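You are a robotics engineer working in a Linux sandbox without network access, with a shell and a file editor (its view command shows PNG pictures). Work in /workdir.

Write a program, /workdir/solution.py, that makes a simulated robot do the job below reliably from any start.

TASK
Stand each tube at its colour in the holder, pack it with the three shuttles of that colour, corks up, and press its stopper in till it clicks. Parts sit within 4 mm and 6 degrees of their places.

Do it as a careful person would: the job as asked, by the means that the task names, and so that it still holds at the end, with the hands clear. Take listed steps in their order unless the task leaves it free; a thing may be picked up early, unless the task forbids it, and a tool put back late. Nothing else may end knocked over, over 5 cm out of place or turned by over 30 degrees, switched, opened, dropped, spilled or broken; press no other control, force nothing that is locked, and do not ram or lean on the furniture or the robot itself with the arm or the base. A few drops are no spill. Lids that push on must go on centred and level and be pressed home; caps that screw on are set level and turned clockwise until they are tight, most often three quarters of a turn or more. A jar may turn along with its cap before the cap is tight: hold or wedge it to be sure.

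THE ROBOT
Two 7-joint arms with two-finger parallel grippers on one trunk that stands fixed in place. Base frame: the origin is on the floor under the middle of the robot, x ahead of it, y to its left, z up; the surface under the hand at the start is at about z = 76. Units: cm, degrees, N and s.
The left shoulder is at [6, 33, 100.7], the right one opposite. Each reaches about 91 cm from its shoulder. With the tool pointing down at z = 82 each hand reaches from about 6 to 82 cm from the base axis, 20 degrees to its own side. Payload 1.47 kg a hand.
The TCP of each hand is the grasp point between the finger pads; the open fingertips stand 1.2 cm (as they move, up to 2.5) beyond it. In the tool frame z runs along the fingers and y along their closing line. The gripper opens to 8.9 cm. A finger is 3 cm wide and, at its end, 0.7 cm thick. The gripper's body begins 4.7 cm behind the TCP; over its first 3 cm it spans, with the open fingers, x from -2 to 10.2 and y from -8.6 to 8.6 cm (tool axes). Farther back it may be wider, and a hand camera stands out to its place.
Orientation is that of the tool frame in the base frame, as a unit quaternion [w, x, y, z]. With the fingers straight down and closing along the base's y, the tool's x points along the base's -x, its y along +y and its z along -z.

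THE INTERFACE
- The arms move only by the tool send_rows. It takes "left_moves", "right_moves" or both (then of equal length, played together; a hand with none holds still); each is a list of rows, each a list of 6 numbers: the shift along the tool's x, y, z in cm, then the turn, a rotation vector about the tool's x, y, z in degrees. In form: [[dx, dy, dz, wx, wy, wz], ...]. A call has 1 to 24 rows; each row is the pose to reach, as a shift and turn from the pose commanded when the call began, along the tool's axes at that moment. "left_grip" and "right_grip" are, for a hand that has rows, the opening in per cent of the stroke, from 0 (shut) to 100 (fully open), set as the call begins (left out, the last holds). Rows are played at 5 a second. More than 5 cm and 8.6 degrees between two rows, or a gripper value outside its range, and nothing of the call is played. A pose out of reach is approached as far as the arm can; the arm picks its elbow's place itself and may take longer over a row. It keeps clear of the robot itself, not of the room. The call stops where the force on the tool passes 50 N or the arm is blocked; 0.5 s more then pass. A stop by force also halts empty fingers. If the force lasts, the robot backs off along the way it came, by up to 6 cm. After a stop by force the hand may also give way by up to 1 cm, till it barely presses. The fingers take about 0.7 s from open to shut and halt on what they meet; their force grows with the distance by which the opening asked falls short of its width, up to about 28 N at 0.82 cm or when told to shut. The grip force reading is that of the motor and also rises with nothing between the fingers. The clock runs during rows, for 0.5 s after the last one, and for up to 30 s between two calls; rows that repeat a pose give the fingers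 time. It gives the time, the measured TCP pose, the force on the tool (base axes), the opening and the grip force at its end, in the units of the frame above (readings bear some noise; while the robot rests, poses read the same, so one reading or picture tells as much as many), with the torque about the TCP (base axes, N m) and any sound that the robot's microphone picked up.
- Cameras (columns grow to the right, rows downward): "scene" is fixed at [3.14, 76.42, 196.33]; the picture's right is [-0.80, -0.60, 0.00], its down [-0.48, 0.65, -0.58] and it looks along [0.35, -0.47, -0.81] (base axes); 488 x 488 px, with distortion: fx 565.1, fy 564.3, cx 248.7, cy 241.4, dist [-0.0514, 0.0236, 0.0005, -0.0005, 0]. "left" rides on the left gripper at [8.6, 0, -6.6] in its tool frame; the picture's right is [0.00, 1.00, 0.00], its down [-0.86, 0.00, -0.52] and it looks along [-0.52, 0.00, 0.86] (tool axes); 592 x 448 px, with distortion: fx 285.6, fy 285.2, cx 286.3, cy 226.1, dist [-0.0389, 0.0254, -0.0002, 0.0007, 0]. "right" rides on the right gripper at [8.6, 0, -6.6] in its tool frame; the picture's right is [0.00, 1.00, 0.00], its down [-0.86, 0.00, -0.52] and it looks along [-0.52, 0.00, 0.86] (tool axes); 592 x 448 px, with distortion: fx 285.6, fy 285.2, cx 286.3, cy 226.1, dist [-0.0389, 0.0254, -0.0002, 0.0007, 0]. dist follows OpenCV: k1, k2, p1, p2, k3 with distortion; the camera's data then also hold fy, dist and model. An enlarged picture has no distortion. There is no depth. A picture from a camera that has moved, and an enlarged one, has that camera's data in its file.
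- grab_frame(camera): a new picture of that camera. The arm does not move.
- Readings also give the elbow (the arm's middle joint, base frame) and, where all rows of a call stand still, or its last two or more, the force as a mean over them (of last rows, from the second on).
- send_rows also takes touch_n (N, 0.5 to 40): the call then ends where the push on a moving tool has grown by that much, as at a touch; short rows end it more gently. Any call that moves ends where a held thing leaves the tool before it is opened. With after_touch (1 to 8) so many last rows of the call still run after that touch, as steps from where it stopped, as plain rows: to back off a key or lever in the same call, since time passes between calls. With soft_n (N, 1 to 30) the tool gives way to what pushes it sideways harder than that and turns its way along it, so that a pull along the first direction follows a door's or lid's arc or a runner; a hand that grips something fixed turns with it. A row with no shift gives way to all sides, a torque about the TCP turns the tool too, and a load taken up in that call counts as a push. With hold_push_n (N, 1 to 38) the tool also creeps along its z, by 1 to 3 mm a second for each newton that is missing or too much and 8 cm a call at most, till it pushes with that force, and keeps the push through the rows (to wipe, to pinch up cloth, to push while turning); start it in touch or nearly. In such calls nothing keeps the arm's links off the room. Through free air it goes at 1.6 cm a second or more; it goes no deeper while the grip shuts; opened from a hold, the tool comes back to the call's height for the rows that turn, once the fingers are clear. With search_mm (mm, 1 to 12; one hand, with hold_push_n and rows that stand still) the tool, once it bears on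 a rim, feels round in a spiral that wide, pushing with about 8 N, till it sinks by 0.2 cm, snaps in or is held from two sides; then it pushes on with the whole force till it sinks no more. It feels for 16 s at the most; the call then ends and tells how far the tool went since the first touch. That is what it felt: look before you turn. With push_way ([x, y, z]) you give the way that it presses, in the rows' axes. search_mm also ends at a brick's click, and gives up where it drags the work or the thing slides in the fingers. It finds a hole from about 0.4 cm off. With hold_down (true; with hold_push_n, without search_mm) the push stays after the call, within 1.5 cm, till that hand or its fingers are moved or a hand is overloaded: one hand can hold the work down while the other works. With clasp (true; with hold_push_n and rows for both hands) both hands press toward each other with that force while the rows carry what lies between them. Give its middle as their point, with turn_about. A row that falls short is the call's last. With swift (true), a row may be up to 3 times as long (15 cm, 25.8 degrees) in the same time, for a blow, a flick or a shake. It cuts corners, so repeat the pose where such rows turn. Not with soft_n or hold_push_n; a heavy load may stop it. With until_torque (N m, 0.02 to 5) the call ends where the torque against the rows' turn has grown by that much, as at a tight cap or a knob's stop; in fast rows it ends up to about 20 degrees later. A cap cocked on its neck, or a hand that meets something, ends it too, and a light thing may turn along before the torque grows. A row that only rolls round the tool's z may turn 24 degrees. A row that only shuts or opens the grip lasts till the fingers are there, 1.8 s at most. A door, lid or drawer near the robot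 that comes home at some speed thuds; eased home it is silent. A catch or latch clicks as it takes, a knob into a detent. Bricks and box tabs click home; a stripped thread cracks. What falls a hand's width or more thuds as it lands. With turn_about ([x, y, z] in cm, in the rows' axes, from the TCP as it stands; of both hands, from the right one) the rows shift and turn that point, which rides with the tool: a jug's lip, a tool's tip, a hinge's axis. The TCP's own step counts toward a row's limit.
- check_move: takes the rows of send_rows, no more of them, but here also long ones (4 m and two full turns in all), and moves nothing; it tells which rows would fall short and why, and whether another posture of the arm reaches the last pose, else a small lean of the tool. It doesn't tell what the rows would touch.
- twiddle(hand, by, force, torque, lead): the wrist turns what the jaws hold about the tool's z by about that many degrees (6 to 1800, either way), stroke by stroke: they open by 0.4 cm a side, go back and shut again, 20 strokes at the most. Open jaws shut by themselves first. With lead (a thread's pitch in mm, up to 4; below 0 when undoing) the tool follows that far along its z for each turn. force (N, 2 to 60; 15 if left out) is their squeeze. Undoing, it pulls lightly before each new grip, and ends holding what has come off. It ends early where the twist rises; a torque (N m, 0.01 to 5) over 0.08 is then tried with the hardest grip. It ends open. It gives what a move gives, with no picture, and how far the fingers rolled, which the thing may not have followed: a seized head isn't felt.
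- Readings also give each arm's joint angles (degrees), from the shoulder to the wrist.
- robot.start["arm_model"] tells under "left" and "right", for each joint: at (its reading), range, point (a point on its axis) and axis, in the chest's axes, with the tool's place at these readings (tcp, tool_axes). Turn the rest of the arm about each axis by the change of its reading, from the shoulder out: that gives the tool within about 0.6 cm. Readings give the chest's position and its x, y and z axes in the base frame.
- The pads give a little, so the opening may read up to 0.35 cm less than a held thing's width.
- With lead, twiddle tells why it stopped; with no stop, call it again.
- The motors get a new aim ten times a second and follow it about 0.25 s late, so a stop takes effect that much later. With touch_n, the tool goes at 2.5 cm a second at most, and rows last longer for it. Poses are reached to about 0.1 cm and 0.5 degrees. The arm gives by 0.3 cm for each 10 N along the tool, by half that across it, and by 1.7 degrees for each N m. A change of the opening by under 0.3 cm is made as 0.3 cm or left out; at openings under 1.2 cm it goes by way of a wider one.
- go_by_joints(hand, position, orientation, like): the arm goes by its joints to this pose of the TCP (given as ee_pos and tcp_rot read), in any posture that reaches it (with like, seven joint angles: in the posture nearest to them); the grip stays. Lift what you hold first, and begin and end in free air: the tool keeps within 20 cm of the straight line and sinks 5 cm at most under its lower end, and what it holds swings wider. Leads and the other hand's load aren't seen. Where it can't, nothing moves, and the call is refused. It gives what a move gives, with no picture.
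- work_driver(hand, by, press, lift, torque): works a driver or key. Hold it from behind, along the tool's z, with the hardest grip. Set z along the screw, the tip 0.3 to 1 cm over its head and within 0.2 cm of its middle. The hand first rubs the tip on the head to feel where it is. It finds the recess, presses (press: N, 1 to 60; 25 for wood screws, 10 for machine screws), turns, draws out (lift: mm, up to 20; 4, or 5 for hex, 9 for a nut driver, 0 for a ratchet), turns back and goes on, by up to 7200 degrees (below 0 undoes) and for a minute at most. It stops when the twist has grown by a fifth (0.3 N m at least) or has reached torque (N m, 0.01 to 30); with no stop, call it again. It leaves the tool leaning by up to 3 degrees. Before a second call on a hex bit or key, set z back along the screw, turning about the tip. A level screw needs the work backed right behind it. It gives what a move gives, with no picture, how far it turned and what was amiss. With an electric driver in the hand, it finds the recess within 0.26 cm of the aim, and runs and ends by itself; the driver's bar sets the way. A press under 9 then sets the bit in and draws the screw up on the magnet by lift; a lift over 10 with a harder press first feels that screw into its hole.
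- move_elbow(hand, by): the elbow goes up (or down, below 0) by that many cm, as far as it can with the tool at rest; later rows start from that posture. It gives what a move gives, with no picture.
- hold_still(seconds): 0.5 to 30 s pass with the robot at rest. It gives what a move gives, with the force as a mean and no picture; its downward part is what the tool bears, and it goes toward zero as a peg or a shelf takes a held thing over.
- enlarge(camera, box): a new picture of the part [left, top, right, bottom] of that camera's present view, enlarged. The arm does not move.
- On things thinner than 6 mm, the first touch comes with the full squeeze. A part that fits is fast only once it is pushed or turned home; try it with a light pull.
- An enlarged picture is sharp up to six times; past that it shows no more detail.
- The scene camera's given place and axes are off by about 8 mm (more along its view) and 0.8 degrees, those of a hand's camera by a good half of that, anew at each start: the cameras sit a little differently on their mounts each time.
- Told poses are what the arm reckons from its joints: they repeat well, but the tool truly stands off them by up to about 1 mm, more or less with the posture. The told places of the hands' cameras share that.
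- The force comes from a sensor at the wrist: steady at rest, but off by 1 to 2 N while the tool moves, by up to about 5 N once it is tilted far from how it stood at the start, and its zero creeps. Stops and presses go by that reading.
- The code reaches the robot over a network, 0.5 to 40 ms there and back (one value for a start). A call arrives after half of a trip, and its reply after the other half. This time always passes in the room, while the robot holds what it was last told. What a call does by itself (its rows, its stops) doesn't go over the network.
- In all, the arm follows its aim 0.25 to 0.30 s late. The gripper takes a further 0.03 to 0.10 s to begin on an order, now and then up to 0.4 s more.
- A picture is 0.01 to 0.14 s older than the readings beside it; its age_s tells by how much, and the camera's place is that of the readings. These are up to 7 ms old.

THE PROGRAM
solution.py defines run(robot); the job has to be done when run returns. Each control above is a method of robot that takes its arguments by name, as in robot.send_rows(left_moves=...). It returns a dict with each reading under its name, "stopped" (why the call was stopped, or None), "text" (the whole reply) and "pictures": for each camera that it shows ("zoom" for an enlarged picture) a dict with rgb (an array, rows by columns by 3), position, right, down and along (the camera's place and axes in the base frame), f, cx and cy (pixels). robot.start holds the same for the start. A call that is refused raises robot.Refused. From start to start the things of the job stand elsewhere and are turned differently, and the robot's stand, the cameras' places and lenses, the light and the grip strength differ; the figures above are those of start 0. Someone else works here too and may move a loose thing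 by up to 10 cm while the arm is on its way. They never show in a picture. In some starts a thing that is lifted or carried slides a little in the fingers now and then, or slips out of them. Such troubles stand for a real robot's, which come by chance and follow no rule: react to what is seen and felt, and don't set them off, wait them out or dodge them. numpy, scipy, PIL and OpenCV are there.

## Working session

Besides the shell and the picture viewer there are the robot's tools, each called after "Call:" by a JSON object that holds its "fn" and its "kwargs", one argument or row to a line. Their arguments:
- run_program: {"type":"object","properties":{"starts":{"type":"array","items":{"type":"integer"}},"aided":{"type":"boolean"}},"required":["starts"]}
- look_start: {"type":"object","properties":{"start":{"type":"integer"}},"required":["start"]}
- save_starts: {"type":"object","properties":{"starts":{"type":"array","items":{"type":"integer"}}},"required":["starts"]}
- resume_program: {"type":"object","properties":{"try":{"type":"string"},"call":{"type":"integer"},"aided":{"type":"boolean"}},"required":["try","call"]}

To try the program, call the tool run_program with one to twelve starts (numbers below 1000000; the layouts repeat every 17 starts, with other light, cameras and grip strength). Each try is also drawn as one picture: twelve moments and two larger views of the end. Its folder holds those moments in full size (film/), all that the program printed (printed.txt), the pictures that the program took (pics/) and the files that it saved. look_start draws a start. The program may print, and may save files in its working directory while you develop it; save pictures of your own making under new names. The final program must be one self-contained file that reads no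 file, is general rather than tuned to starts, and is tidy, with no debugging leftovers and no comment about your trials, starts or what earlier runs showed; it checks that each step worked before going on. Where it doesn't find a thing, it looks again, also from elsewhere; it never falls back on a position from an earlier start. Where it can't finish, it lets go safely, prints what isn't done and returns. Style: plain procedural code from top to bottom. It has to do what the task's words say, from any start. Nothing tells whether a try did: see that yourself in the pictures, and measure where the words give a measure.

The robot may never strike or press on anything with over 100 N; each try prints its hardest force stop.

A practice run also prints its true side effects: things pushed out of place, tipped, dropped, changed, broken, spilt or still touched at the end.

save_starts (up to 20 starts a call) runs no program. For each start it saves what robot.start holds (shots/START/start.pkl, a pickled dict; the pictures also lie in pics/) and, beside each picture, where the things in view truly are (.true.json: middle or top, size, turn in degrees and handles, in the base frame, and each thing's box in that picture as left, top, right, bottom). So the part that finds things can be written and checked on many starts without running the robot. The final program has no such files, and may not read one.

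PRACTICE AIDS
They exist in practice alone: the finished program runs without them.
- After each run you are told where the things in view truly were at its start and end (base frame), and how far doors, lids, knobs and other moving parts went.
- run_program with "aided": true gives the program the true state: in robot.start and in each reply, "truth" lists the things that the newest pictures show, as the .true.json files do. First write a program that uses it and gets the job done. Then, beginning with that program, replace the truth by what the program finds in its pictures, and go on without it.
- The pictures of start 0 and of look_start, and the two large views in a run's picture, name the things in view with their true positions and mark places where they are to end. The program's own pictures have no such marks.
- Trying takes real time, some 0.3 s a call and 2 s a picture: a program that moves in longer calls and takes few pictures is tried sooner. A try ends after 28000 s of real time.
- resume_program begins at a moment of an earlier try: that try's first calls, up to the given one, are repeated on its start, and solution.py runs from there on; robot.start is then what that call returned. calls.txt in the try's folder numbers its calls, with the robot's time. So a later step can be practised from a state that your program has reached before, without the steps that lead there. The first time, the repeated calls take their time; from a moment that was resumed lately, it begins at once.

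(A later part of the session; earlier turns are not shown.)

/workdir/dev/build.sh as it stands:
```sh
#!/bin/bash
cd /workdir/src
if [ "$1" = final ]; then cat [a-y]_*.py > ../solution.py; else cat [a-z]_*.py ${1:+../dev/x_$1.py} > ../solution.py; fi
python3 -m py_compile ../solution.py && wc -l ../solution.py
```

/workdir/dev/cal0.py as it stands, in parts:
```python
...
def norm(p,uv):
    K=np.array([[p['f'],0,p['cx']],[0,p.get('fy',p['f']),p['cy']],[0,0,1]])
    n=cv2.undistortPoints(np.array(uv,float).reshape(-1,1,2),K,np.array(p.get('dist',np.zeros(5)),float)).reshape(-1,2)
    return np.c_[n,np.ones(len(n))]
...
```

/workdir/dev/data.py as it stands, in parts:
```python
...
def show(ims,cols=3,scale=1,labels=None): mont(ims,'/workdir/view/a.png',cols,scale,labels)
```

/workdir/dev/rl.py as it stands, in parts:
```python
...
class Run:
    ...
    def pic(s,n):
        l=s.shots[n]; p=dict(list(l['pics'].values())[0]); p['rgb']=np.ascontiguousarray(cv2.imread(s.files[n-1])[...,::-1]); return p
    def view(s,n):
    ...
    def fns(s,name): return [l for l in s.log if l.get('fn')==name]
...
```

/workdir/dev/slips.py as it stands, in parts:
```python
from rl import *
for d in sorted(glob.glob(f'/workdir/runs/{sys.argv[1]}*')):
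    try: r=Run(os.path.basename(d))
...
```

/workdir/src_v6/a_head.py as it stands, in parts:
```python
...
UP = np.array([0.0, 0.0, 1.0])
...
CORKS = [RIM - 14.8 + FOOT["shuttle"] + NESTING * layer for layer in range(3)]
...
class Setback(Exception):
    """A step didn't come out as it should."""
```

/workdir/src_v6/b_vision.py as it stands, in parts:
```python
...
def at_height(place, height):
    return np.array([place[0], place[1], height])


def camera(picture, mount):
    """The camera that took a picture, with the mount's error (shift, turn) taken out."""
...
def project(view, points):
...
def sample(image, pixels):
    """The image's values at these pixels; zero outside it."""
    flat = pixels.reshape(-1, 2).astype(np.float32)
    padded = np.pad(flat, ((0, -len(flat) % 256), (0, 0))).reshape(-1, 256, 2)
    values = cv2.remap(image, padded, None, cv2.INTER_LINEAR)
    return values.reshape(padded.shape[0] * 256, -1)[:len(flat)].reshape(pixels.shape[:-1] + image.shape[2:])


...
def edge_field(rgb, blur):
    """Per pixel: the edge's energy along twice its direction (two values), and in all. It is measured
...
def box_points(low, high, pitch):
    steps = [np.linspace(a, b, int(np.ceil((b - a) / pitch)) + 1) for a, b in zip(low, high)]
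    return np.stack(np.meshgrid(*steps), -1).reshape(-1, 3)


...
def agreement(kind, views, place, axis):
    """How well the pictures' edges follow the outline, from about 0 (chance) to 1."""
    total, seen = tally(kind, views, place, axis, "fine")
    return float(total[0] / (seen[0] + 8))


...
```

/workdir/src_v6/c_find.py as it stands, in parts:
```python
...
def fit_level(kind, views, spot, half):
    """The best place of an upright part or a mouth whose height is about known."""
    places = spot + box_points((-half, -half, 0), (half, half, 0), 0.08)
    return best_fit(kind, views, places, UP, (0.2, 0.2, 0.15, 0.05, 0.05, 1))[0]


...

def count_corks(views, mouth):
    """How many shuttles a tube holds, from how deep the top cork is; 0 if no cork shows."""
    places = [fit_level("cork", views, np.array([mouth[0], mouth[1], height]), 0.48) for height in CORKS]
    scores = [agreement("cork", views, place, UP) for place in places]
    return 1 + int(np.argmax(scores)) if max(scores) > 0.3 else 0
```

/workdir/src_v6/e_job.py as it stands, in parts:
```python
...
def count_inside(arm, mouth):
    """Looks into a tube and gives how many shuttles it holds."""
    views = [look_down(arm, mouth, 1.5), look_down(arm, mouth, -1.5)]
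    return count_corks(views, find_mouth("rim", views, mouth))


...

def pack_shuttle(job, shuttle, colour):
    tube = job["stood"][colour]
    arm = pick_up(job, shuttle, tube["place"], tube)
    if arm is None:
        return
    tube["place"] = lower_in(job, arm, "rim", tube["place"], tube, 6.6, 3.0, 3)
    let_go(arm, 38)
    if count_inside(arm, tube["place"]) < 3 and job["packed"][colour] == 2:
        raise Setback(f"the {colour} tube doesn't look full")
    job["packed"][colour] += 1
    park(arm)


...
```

View /workdir/runs/032_start186/film.png

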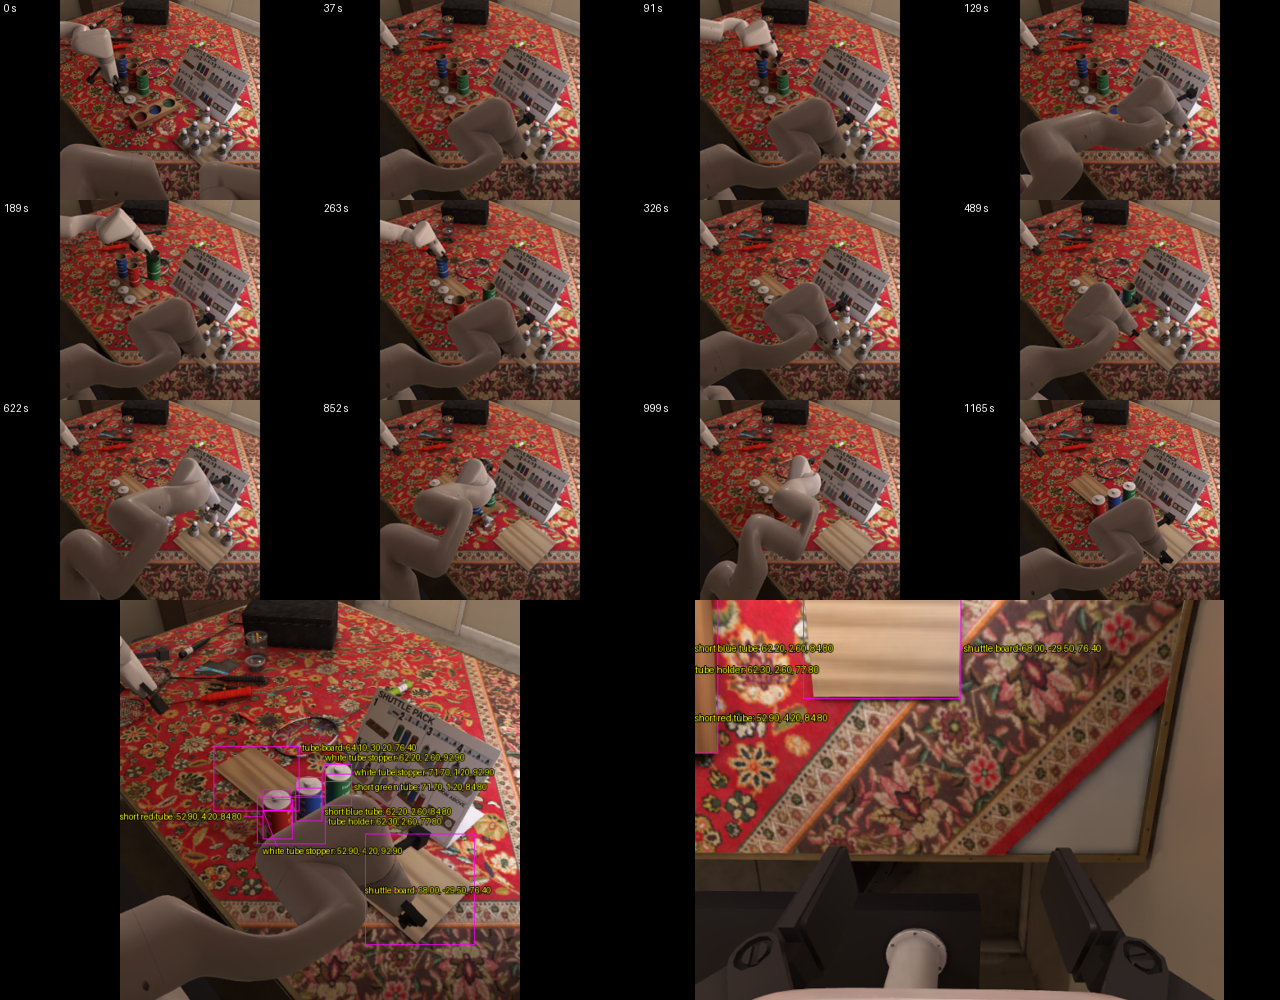

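```bash
cd /workdir/dev; cat rl.py | cut -c1-220; cat t35.py | cut -c1-200; grep -A16 "world" ../runs/032_start185/out.txt | head -17 | cut -c1-110 | grep shuttle
```

```text
from lib import *
import glob
class Run:
    def __init__(s,name):
        s.dir=glob.glob(f'/workdir/runs/{name}')[0]; d=pickle.load(open(s.dir+'/log.pkl','rb')); s.log=d['log']; s.start=d['start']
        s.X=dict(zip(('left','right'),d['mounts'] or [])); s.shots={}; now=s.start
        s.files=sorted((f for f in glob.glob(s.dir+'/pics/*.png') if not os.path.basename(f).startswith('000')),key=lambda f:int(os.path.basename(f).split('_')[0]))
        for l in s.log:
            if 'now' not in l: continue
            if 'time' in l['now']: now=l['now']
            if l['pics']: s.shots[l['n']]=dict(l,now=dict(now,truth=l['now'].get('truth',[])),cam=l['kw']['camera'])
        s.files=s.files[len(s.files)-len(s.shots):]
    def pic(s,n):
        l=s.shots[n]; p=dict(list(l['pics'].values())[0]); p['rgb']=np.ascontiguousarray(cv2.imread(s.files[n-1])[...,::-1]); return p
    def view(s,n):
        l=s.shots[n]; h=l['cam']; p=s.pic(n)
        if not hasattr(s,'lens'):
            import json; s.lens={}
            for g in SIDE if os.path.exists(f'{s.dir}/pics/000_left.json') else []:
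                q=json.load(open(f'{s.dir}/pics/000_{g}.json')); A=np.column_stack([q['right'],q['down'],q['along']]); t,R,_=tool(s.start,g); s.lens[g]=(R.T@(q['position']-t),R.T@A)
            for m,k in s.shots.items():
                if 'unfold' in k['stack']:
                    g=k['cam']; c=camera(s.pic(m),np.zeros(6)); t,R,_=tool(k['now'],g); s.lens[g]=(R.T@(c['at']-t),R.T@c['axes'])
        R=camera(p,np.zeros(6))['axes']@s.lens[h][1].T
        return make_view(p,s.X[h],p['position']-R@s.lens[h][0],R,l['now'][h+'_opening'])
    def fns(s,name): return [l for l in s.log if l.get('fn')==name]
    def truth(s,n,kind): return truths(s.shots[n]['now'],kind)
if __name__=='__main__':
    r=Run(sys.argv[1]); idx=eval(sys.argv[2]); ims=[]
    for n in idx:
        v=r.view(n); it=[]
        for l in r.fns('fit_held'):
            if l['n']==n: (p,a),sc=l['res']; it.append((l['args'][0],v['tcp']+v['frame']@p,v['frame']@a))
        im=overlay(v,it); k=float(sys.argv[4])/max(im.shape); ims.append(cv2.resize(im,None,fx=k,fy=k,interpolation=cv2.INTER_AREA))
    show(ims,int(sys.argv[3]),1,[f"{n} {r.shots[n]['stack'][-3]}" for n in idx])
from rl import *
ims=[];lab=[]
for name,ns in eval(sys.argv[1]):
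    r=Run(name)
    for n in ns:
        v=r.view(n); im=overlay(v,[],mask=False); k=400/max(im.shape); ims.append(cv2.resize(im,None,fx=k,fy=k,interpolation=cv2.INTER_AREA)); lab.append(f'{name[-3:]} {n}')
show(ims,3,1,lab)
      <shuttle red [ 61.03 -37.55  84.21] lean 0.0 s0.53> 
      <shuttle green [ 55.68 -17.78  83.52] lean 9.0 s0.51> 
      <shuttle blue [ 59.96 -27.71  84.2 ] lean 0.0 s0.48> 
      <shuttle blue [ 68.65 -21.92  84.03] lean 1.0 s0.48> 
      <shuttle blue [ 80.33 -42.42  83.99] lean 9.1 s0.45> 
      <shuttle red [ 76.41 -21.72  84.18] lean 0.0 s0.45> 
      <shuttle green [ 76.48 -29.5   84.2 ] lean 0.0 s0.44> 
      <shuttle green [ 68.8  -37.42  84.2 ] lean 0.0 s0.39> 
```

```bash
cd /workdir/dev; cat > t55.py <<'E'
from rl import *
ims=[];lab=[]
for name in ('032_start186','032_start183','032_start191'):
    r=Run(name); C=r.fns('count_corks')
    for l in C[0:1]+C[3:4]+C[-1:]:
        v=r.view(l['n']); rgb=v['rgb'].astype(np.float32)
        m=l['args'][0]; c=project(v,m[None])[0].astype(int); mid=rgb[max(c[1]-40,0):c[1]+40,max(c[0]-40,0):c[0]+40].mean()
        im=np.clip(rgb*110/mid,0,255).astype(np.uint8); k=330/max(im.shape); ims.append(cv2.resize(im,None,fx=k,fy=k,interpolation=cv2.INTER_AREA)); lab.append(f"{name[-3:]} {l['n']} c{l['res']} m{mid:.0f}")
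show(ims,3,1,lab)
E
python3 t55.py
```

```text
(no output)
```

View /workdir/view/a.png

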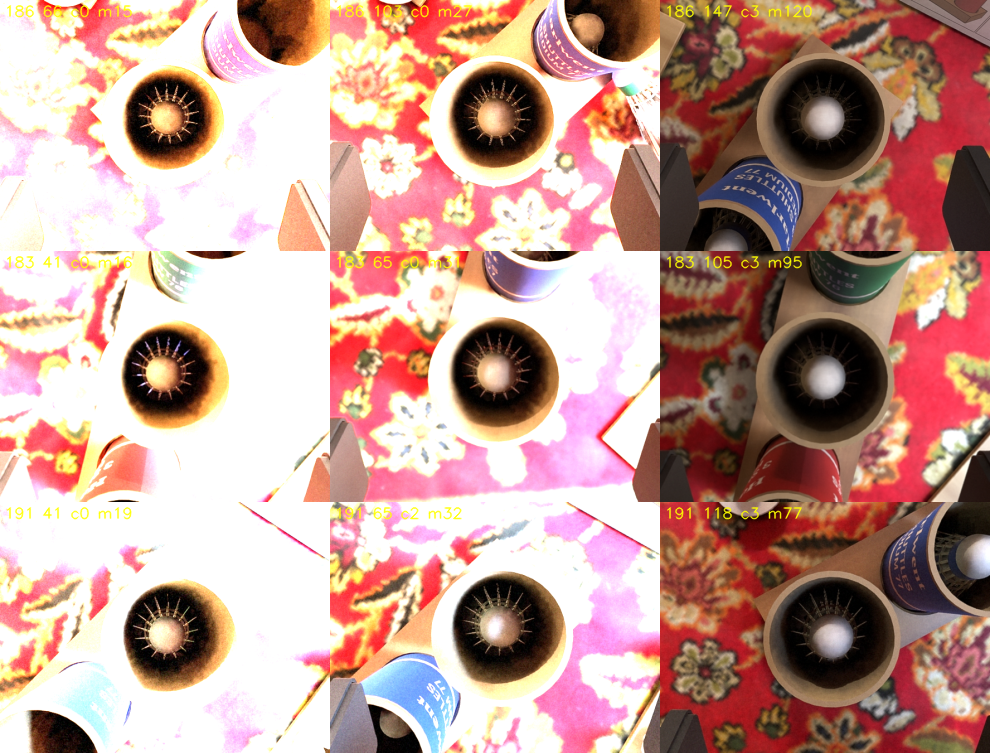

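```bash
cd /workdir/dev; cat > t56.py <<'E'
from rl import *
import re
def lit(v,mouth,level):
    c=project(v,at_height(mouth,CORKS[1])+box_points((-0.7,-0.7,0),(0.7,0.7,0),0.2))
    g=level/(sample(v['rgb'],c).mean()+3)
    e=edge_field(np.minimum(v['rgb']*np.float32(g),255),1.0); b=edge_field(np.minimum(v['rgb']*np.float32(g),255),v['focal'][0]/150)
    return dict(v,edges=e,fine=e[...,:2]/(e[...,2:]+1),coarse=b[...,:2]/(b[...,2:]+1))
res=[]
for d in sorted(glob.glob(f'/workdir/runs/{sys.argv[1]}*')):
    r=Run(os.path.basename(d)); n={}; row=[]
    for l in r.fns('count_corks'):
        m=l['args'][0]; key=tuple((m[:2]/4).round())
        key=min(list(n)+[tuple(m[:2])],key=lambda k:np.linalg.norm(np.array(k)-m[:2])+(3 if k==tuple(m[:2]) else 0))
        n[key]=n.get(key,0)+('pack_shuttle' in r.shots[l['n']]['stack'])
        vs=[lit(r.view(k),m,150) for k in(l['n']-1,l['n'])]
        P=[fit_level('cork',vs,at_height(m,h),0.48) for h in CORKS]
        sc=[agreement('cork',vs,p,UP) for p in P]
        b=int(np.argmax(sc)); res.append((n[key],b+1,max(sc),np.sort(sc)[-2],P[b][2]-CORKS[b]))
        row.append(f"{n[key]}{'=' if n[key]==b+1 else '!%d!'%(b+1)}{max(sc):.2f}/{np.sort(sc)[-2]:.2f}")
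    print(d[-3:],*row)
E
timeout 570 python3 t56.py 032
```

```text
182 1=0.20/0.10 1=0.22/0.08 1=0.19/0.13 2!1!0.27/0.20 2=0.46/0.31 2!1!0.34/0.34 3=0.63/0.37 3=0.64/0.37 3=0.65/0.37
183 1=0.18/0.08 1=0.26/0.12 1=0.21/0.09 2!1!0.31/0.22 2!1!0.34/0.26 2=0.40/0.26 3=0.58/0.33 3=0.61/0.32 3=0.61/0.38
184 1=0.44/0.14 1=0.43/0.13 1=0.26/0.16 2=0.49/0.27 2=0.56/0.34 2=0.49/0.24 3=0.65/0.30 3=0.64/0.34 3=0.65/0.35
185 1=0.40/0.08 1=0.44/0.09 1=0.21/0.11 2=0.46/0.25 2=0.20/0.19 2!1!0.31/0.25 3=0.63/0.36 3=0.62/0.31 2=0.35/0.25 3=0.62/0.35
186 1=0.19/0.18 1=0.30/0.15 1=0.23/0.19 2!1!0.27/0.18 2!1!0.29/0.24 2!1!0.30/0.24 3=0.59/0.39 3=0.59/0.37 3=0.60/0.41
187 1=0.43/0.10 1=0.24/0.12 1=0.45/0.12 2!1!0.30/0.28 2!1!0.28/0.27 2=0.56/0.34 3=0.64/0.33 3=0.66/0.35 3=0.63/0.34
188 1=0.40/0.04 1=0.40/0.08 1=0.38/0.12 2!1!0.26/0.21 2!1!0.27/0.19 2=0.43/0.27 3=0.62/0.33 3=0.62/0.38 3=0.61/0.36
189 1=0.32/0.07 1=0.19/0.07 1=0.16/0.06 2!1!0.34/0.22 2=0.41/0.31 2!1!0.34/0.22 3=0.61/0.36 2=0.48/0.25 2=0.38/0.29 3=0.55/0.38 3=0.56/0.39
190 1=0.26/0.15 1=0.24/0.15 1=0.21/0.11 2!1!0.28/0.26 2=0.38/0.35 2!1!0.35/0.22 3=0.58/0.35 3=0.64/0.35 3=0.61/0.33
191 1=0.22/0.16 1=0.23/0.19 1=0.21/0.18 2=0.38/0.24 2!1!0.23/0.22 2=0.39/0.27 3=0.51/0.40 3=0.58/0.38 3=0.48/0.37
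192 1=0.19/0.11 1=0.20/0.09 1=0.17/0.08 2=0.41/0.31 2=0.43/0.29 2=0.45/0.32 3=0.55/0.33 3=0.57/0.33 2=0.46/0.31 3=0.57/0.32
193 1=0.16/0.09 1=0.23/0.11 1=0.41/0.13 2=0.49/0.23 2=0.49/0.29 2=0.44/0.22 3=0.62/0.32 3=0.60/0.31 3=0.62/0.33
```

```bash
cd /workdir/dev; cat > t57.py <<'E'
from rl import *
def depth(views,mouth):
    spots=box_points((-2,-2,0),(2,2,0),0.05); radius=np.hypot(spots[:,0],spots[:,1]); spots=spots[radius<2]; radius=radius[radius<2]
    spots[:,2]=np.interp(radius,[0,0.89,1.26,1.3,3.02],[1.27,0.9,0,-1.3,-7.25])
    tex=[]
    for v in views:
        g=np.log(cv2.GaussianBlur(v['rgb'].astype(np.float32).mean(2),(0,0),v['focal'][0]/500)+4)
        tex.append(g-cv2.GaussianBlur(g,(0,0),v['focal'][0]/90))
    H=np.arange(80,93,0.25); S=[]
    for h in H:
        a,b=(sample(t,project(v,at_height(mouth,h)+spots)) for t,v in zip(tex,views))
        S.append(np.corrcoef(a,b)[0,1])
    S=np.array(S); return H,S
for d in sorted(glob.glob(f'/workdir/runs/{sys.argv[1]}*')):
    r=Run(os.path.basename(d)); n={}; row=[]
    for l in r.fns('count_corks'):
        m=l['args'][0]
        key=min(list(n)+[tuple(m[:2])],key=lambda k:np.linalg.norm(np.array(k)-m[:2])+(3 if k==tuple(m[:2]) else 0))
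        n[key]=n.get(key,0)+('pack_shuttle' in r.shots[l['n']]['stack'])
        vs=[camera(r.pic(k),r.X[r.shots[k]['cam']]) for k in(l['n']-1,l['n'])]
        H,S=depth(vs,m); k=min(n[key],3)-1
        row.append(f"{n[key]}:{H[S.argmax()]-CORKS[k]:+.1f}({S.max():.2f})")
    print(d[-3:],*row)
E
timeout 570 python3 t57.py 032
```

```text
182 1:-0.5(0.68) 1:-0.5(0.71) 1:-0.5(0.68) 2:-0.5(0.50) 2:-0.2(0.41) 2:-0.2(0.41) 3:+0.2(0.39) 3:+0.8(0.33) 3:+0.2(0.36)
183 1:-0.8(0.62) 1:-0.5(0.70) 1:-0.2(0.70) 2:-0.5(0.55) 2:-0.5(0.46) 2:-0.2(0.53) 3:+0.0(0.31) 3:+0.2(0.46) 3:-0.5(0.32)
184 1:-0.2(0.70) 1:-0.2(0.70) 1:-0.8(0.54) 2:-0.5(0.51) 2:-1.8(0.45) 2:-0.2(0.50) 3:+0.2(0.36) 3:+0.5(0.30) 3:+0.0(0.34)
185 1:-0.8(0.56) 1:-0.5(0.60) 1:-0.2(0.68) 2:-0.5(0.46) 2:-0.2(0.51) 2:+0.0(0.50) 3:+0.5(0.42) 3:+0.8(0.37) 2:+0.0(0.50) 3:+0.5(0.37)
186 1:-0.5(0.66) 1:-0.5(0.67) 1:-0.2(0.74) 2:-0.8(0.54) 2:-0.2(0.51) 2:-0.5(0.59) 3:-0.8(0.39) 3:+0.0(0.36) 3:-0.5(0.37)
187 1:-0.2(0.62) 1:-0.2(0.60) 1:+0.0(0.70) 2:-0.5(0.44) 2:-0.5(0.47) 2:-1.0(0.41) 3:+0.5(0.37) 3:+0.5(0.41) 3:+0.5(0.34)
188 1:-0.5(0.72) 1:-0.2(0.69) 1:-0.5(0.62) 2:-0.5(0.56) 2:-0.5(0.53) 2:-1.0(0.45) 3:+0.0(0.30) 3:+0.5(0.42) 3:+0.0(0.39)
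189 1:-0.5(0.64) 1:-0.5(0.74) 1:-0.5(0.74) 2:-0.5(0.44) 2:-0.8(0.49) 2:-0.8(0.53) 3:+0.0(0.33) 2:-0.8(0.44) 2:-0.5(0.49) 3:+0.5(0.39) 3:-0.2(0.42)
190 1:-0.2(0.67) 1:-0.5(0.67) 1:-0.8(0.69) 2:-0.2(0.55) 2:-1.0(0.56) 2:-0.2(0.56) 3:+0.2(0.38) 3:+0.0(0.43) 3:+0.0(0.39)
191 1:-0.5(0.61) 1:-0.8(0.60) 1:-0.5(0.68) 2:-0.5(0.55) 2:-0.8(0.56) 2:-0.8(0.60) 3:-0.5(0.40) 3:-0.2(0.35) 3:-0.2(0.38)
192 1:-0.2(0.67) 1:-0.5(0.70) 1:-0.5(0.64) 2:-0.5(0.56) 2:-0.2(0.56) 2:-0.5(0.58) 3:-0.2(0.36) 3:+0.0(0.34) 2:-0.5(0.47) 3:+0.8(0.30)
193 1:-0.2(0.64) 1:-0.5(0.62) 1:-0.5(0.66) 2:+0.0(0.49) 2:-1.0(0.33) 2:-0.2(0.57) 3:+0.5(0.40) 3:+0.8(0.41) 3:+0.5(0.40)
```

```bash
cd /workdir/dev; cat > t58.py <<'E'
from rl import *
def scores(views,mouth,lo,hi,R):
    spots=box_points((-R,-R,0),(R,R,0),0.05); radius=np.hypot(spots[:,0],spots[:,1]); spots=spots[radius<R]; radius=radius[radius<R]
    spots[:,2]=np.interp(radius,[0,0.89,1.26,1.3,3.02],[1.27,0.9,0,-1.3,-7.25])
    tex=[]
    for v in views:
        g=np.log(v['rgb'].astype(np.float32).mean(2)+4)
        tex.append(cv2.GaussianBlur(g,(0,0),v['focal'][0]/lo)-cv2.GaussianBlur(g,(0,0),v['focal'][0]/hi))
    return [np.corrcoef([sample(t,project(v,at_height(mouth,h)+spots)) for t,v in zip(tex,views)])[0,1] for h in CORKS]
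D=[]
for d in sorted(glob.glob(f'/workdir/runs/032*')+glob.glob(f'/workdir/runs/028*')):
    r=Run(os.path.basename(d)); n={}
    for l in r.fns('count_corks'):
        m=l['args'][0]
        key=min(list(n)+[tuple(m[:2])],key=lambda k:np.linalg.norm(np.array(k)-m[:2])+(3 if k==tuple(m[:2]) else 0))
        n[key]=n.get(key,0)+('pack_shuttle' in r.shots[l['n']]['stack'])
        D.append((min(n[key],3),m,[camera(r.pic(k),r.X[r.shots[k]['cam']]) for k in(l['n']-1,l['n'])]))
for lo,hi,R in [(500,90,2),(300,90,2),(300,50,2),(200,50,2),(200,25,2),(300,50,1.7),(300,50,2.3),(300,50,2.6),(300,20,2.3)]:
    out=[]
    for k in(1,2,3):
        S=np.array([scores(vs,m,lo,hi,R) for n,m,vs in D if n==k]); own=S[:,k-1]; other=np.delete(S,k-1,1).max(1)
        out.append(f"{k}: own {own.min():.2f}/{np.median(own):.2f} marg {(own-other).min():+.2f}/{np.median(own-other):.2f}")
    print(lo,hi,R,*out,sep=' | ')
E
timeout 570 python3 t58.py
```

```text
500 | 90 | 2 | 1: own 0.43/0.62 marg +0.35/0.51 | 2: own 0.29/0.48 marg +0.01/0.46 | 3: own 0.20/0.39 marg +0.09/0.43
300 | 90 | 2 | 1: own 0.49/0.68 marg +0.38/0.53 | 2: own 0.35/0.55 marg +0.02/0.51 | 3: own 0.23/0.44 marg +0.12/0.51
300 | 50 | 2 | 1: own 0.56/0.77 marg +0.24/0.42 | 2: own 0.55/0.68 marg +0.02/0.41 | 3: own 0.41/0.61 marg +0.32/0.73
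200 | 50 | 2 | 1: own 0.60/0.81 marg +0.12/0.29 | 2: own 0.59/0.74 marg +0.00/0.36 | 3: own 0.46/0.66 marg +0.36/0.77
200 | 25 | 2 | 1: own 0.84/0.92 marg +0.01/0.10 | 2: own 0.83/0.93 marg +0.03/0.24 | 3: own 0.74/0.88 marg +0.36/0.71
300 | 50 | 1.7 | 1: own 0.24/0.71 marg +0.07/0.29 | 2: own 0.20/0.56 marg -0.01/0.25 | 3: own 0.10/0.39 marg +0.07/0.55
300 | 50 | 2.3 | 1: own 0.66/0.80 marg +0.30/0.46 | 2: own 0.58/0.75 marg -0.06/0.43 | 3: own 0.46/0.66 marg +0.36/0.60
300 | 50 | 2.6 | 1: own 0.70/0.82 marg +0.30/0.43 | 2: own 0.65/0.78 marg -0.03/0.35 | 3: own 0.53/0.69 marg +0.29/0.48
300 | 20 | 2.3 | 1: own 0.88/0.93 marg +0.05/0.11 | 2: own 0.81/0.94 marg -0.02/0.19 | 3: own 0.78/0.92 marg +0.33/0.50
```

```bash
cd /workdir/dev; cat >> t58.py <<'E'
E
python3 - <<'E'
import re
s=open('t58.py').read()
s=s[:s.index('for lo,hi,R')].replace("D.append((min(n[key],3),m,","D.append((min(n[key],3),m,d[-3:],l['n'],")
s+='''
out=[]
for n,m,name,k,vs in D:
    S=np.array(scores(vs,m,300,50,2.1)); out.append((S[n-1]-np.delete(S,n-1).max(),name,k,n,S.round(2),np.linalg.norm(vs[0]['at']-vs[1]['at']).round(2)))
for o in sorted(out,key=lambda o:o[0])[:5]: print(o)
'''
open('t59.py','w').write(s)
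E
python3 t59.py
```

```text
(np.float64(-0.02952269947049735), '187', 81, 2, array([0.47, 0.61, 0.64]), np.float64(3.0))
(np.float64(0.0596266930275432), '184', 73, 2, array([0.35, 0.56, 0.5 ]), np.float64(3.01))
(np.float64(0.06534306504759879), '193', 73, 2, array([0.41, 0.63, 0.57]), np.float64(2.98))
(np.float64(0.09848739889462599), '178', 76, 2, array([0.39, 0.61, 0.52]), np.float64(2.96))
(np.float64(0.11519696030102389), '171', 73, 2, array([0.36, 0.62, 0.51]), np.float64(3.0))
```

```bash
cd /workdir/dev; cat > t60.py <<'E'
from rl import *
ims=[];lab=[]
for name,n in (('032_start187',81),('032_start184',73)):
    r=Run(name); m=[l for l in r.fns('count_corks') if l['n']==n][0]['args'][0]
    for k in(n-1,n):
        v=camera(r.pic(k),r.X[r.shots[k]['cam']]); x=np.arange(-3,3,0.025)
        sp=np.stack(np.broadcast_arrays(m[0]+x[None],m[1]+x[:,None],CORKS[1]),-1)
        im=sample(v['rgb'],project(v,sp)).astype(np.float32); ims.append(np.uint8(255*(im/255)**0.45)); lab.append(f'{name[-3:]} {k}')
show(ims,4,1,lab)
E
python3 t60.py
```

```text
(no output)
```

View /workdir/view/a.png

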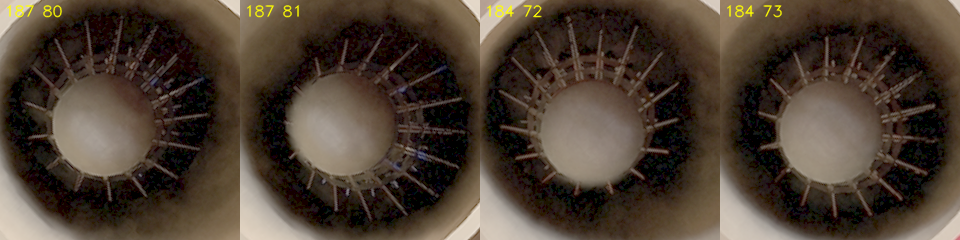

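```bash
cd /workdir/dev; python3 - <<'E'
s=open('t58.py').read()
s=s[:s.index('for lo,hi,R')]
s=s.replace("def scores(views,mouth,lo,hi,R):","def scores(views,mouth,lo,hi,R,w,prof):").replace("[0,0.89,1.26,1.3,3.02],[1.27,0.9,0,-1.3,-7.25]","*prof")
s=s.replace("return [np.corrcoef([sample(t,project(v,at_height(mouth,h)+spots)) for t,v in zip(tex,views)])[0,1] for h in CORKS]","return [max(np.corrcoef([sample(t,project(v,at_height(mouth,h)+o+spots)) for t,v in zip(tex,views)])[0,1] for o in box_points((-w,-w,0),(w,w,0),0.3)) for h in CORKS]").replace("0.05)","0.08)")
s+='''
A=([0,0.89,1.26,1.3,3.02],[1.27,0.9,0,-1.3,-7.25]); B=([1.4,1.5,3.02],[0,-2,-7.25]); C=([0,3],[0,0]); E=([1.3,3.02],[0,-7.25])
for lo,hi,R,w,nm in [(300,50,2.1,0.3,'A'),(300,80,2.1,0.3,'A'),(300,50,2.1,0,'B'),(300,50,2.1,0.3,'B'),(300,80,2.2,0.3,'B'),(300,50,1.7,0,'C'),(200,40,1.6,0,'C'),(300,50,2.1,0,'E'),(300,70,2.2,0.3,'E')]:
    out=[]
    for k in(1,2,3):
        S=np.array([scores(vs,m,lo,hi,R,w,globals()[nm]) for n,m,vs in D if n==k]); own=S[:,k-1]; other=np.delete(S,k-1,1).max(1)
        out.append(f"{k}: own {own.min():.2f}/{np.median(own):.2f} marg {(own-other).min():+.2f}/{np.median(own-other):.2f}")
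    print(lo,hi,R,w,nm,*out,sep=' | ')
'''
s=s.replace("D=[]","DD=[]").replace("D.append","DD.append").replace("in D if","in DD if")
open('t61.py','w').write(s)
E
timeout 570 python3 t61.py
```

```text
300 | 50 | 2.1 | 0.3 | A | 1: own 0.64/0.80 marg +0.05/0.20 | 2: own 0.61/0.73 marg -0.07/0.10 | 3: own 0.58/0.69 marg +0.04/0.29
300 | 80 | 2.1 | 0.3 | A | 1: own 0.54/0.71 marg +0.19/0.40 | 2: own 0.50/0.61 marg -0.15/0.12 | 3: own 0.41/0.53 marg -0.00/0.26
300 | 50 | 2.1 | 0 | B | 1: own 0.60/0.79 marg +0.26/0.41 | 2: own 0.56/0.73 marg +0.02/0.40 | 3: own 0.44/0.73 marg +0.37/0.85
300 | 50 | 2.1 | 0.3 | B | 1: own 0.60/0.80 marg +0.05/0.17 | 2: own 0.60/0.73 marg -0.10/0.10 | 3: own 0.59/0.74 marg +0.09/0.30
300 | 80 | 2.2 | 0.3 | B | 1: own 0.55/0.71 marg +0.18/0.34 | 2: own 0.49/0.62 marg -0.14/0.13 | 3: own 0.45/0.60 marg +0.01/0.32
300 | 50 | 1.7 | 0 | C | 1: own 0.05/0.61 marg -0.23/0.00 | 2: own 0.05/0.52 marg -0.19/0.08 | 3: own 0.38/0.74 marg +0.30/0.56
200 | 40 | 1.6 | 0 | C | 1: own 0.33/0.86 marg -0.15/0.11 | 2: own 0.33/0.76 marg -0.00/0.20 | 3: own 0.60/0.84 marg +0.32/0.70
300 | 50 | 2.1 | 0 | E | 1: own 0.40/0.68 marg +0.11/0.23 | 2: own 0.31/0.61 marg -0.09/0.20 | 3: own 0.43/0.71 marg +0.23/0.59
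300 | 70 | 2.2 | 0.3 | E | 1: own 0.32/0.54 marg +0.01/0.15 | 2: own 0.30/0.51 marg -0.38/-0.08 | 3: own 0.31/0.59 marg -0.23/0.21
```

```bash
cd /workdir; python3 - <<'E'
p='src/c_find.py'; s=open(p).read()
s=s[:s.index('def count_corks(')]+'''def count_corks(views, mouth):
    """How many shuttles a tube holds; 0 if none shows. The top one's depth is told by its cork's outline
    and by where two views agree on its cork and ribs."""
    spots, details, scores = box_points((-2.1, -2.1, 0), (2.1, 2.1, 0), 0.08), [], []
    spots = spots[np.linalg.norm(spots, axis=1) < 2.1]
    spots[:, 2] = np.interp(np.linalg.norm(spots, axis=1), [1.4, 1.5, 3.02], [0, -2, -7.25])
    for view in views:
        grey = np.log(view["rgb"].astype(np.float32).mean(2) + 4)
        details.append(np.subtract(*(cv2.GaussianBlur(grey, (0, 0), view["focal"][0] / n) for n in (300, 50))))
    for cork in (at_height(mouth, height) for height in CORKS):
        alike = np.corrcoef([sample(detail, project(view, cork + spots)) for detail, view in zip(details, views)])
        scores.append(alike[0, 1] + agreement("cork", views, fit_level("cork", views, cork, 0.48), UP))
    return 1 + int(np.argmax(scores)) if max(scores) > 0.6 else 0
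'''
open(p,'w').write(s)
p='src/e_job.py'; s=open(p).read()
s=s.replace('''    if count_inside(arm, tube["place"]) < 3 and job["packed"][colour] == 2:
        raise Setback(f"the {colour} tube doesn't look full")
''','''    if count_inside(arm, tube["place"]) <= job["packed"][colour]:
        raise Setback(f"the shuttle doesn't show in the {colour} tube")
''')
open(p,'w').write(s)
E
cd dev; ./build.sh; head -12 lib.py | cut -c1-160; cat > t62.py <<'E'
from rl import *
import inspect
src=open('/workdir/src/c_find.py').read(); exec(src[src.index('def count_corks('):].replace('return 1 + int','return scores\n    return 1 + int'))
res=[]
for d in sorted(sum((glob.glob(f'/workdir/runs/{a}*') for a in sys.argv[1:]),[])):
    r=Run(os.path.basename(d)); n={}
    for l in r.fns('count_corks'):
        m=l['args'][0]
        key=min(list(n)+[tuple(m[:2])],key=lambda k:np.linalg.norm(np.array(k)-m[:2])+(3 if k==tuple(m[:2]) else 0))
        n[key]=n.get(key,0)+('pack_shuttle' in r.shots[l['n']]['stack'])
        S=np.array(count_corks([r.view(k) for k in(l['n']-1,l['n'])],m)); k=min(n[key],3)
        res.append((k,S[k-1],S[k-1]-np.delete(S,k-1).max(),d[-3:],l['n']))
for k in(1,2,3):
    R=[x for x in res if x[0]==k]; print(k,len(R),'own',np.sort([x[1] for x in R])[:4].round(2),'margin',[(round(x[2],2),x[3],x[4]) for x in sorted(R,key=lambda x:x[2])[:3]])
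E
timeout 570 python3 t62.py 032 028
```

```text
1452 ../solution.py
import sys,time
from data import *
for f in sorted(x[:-3] for x in os.listdir('/workdir/src') if x[0] in 'abcdefgh' and x.endswith('.py')):
    if os.path.exists(f'/workdir/src/{f}.py'): exec(compile(open(f'/workdir/src/{f}.py').read(),f+'.py','exec'))
np.set_printoptions(precision=2,suppress=True,linewidth=200)
def tool(now,h):
    w,x,y,z=now[h+'_tcp_rot']; return np.array(now[h+'_ee_pos']),Rotation.from_quat([x,y,z,w]).as_matrix(),now[h+'_opening']
def V(l,X): return make_view(l['pic'],X[l['cam']],*tool(l['now'],l['cam']))
def overlay(v,items,s=1,mask=True):
    im=cv2.resize((255*(v['rgb']/255.)**0.8).astype(np.uint8),None,fx=s,fy=s,interpolation=cv2.INTER_CUBIC)
    if mask:
        e=cv2.resize(np.float32(v['sees']>100),None,fx=s,fy=s,interpolation=cv2.INTER_NEAREST); im[cv2.Canny((e*255).astype(np.uint8),50,100)>0]=(0,255,255)
1 72 own [0.76 0.81 0.84 0.86] margin [(np.float64(0.34), '172', 49), (np.float64(0.34), '191', 49), (np.float64(0.38), '170', 70)]
2 76 own [0.79 0.83 0.84 0.87] margin [(np.float64(0.26), '170', 78), (np.float64(0.32), '189', 91), (np.float64(0.34), '187', 81)]
3 71 own [0.97 0.99 1.02 1.13] margin [(np.float64(0.56), '175', 89), (np.float64(0.65), '191', 102), (np.float64(0.72), '191', 118)]
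```

```bash
cd /workdir/dev; ./build.sh slip
```

```text
1475 ../solution.py
```

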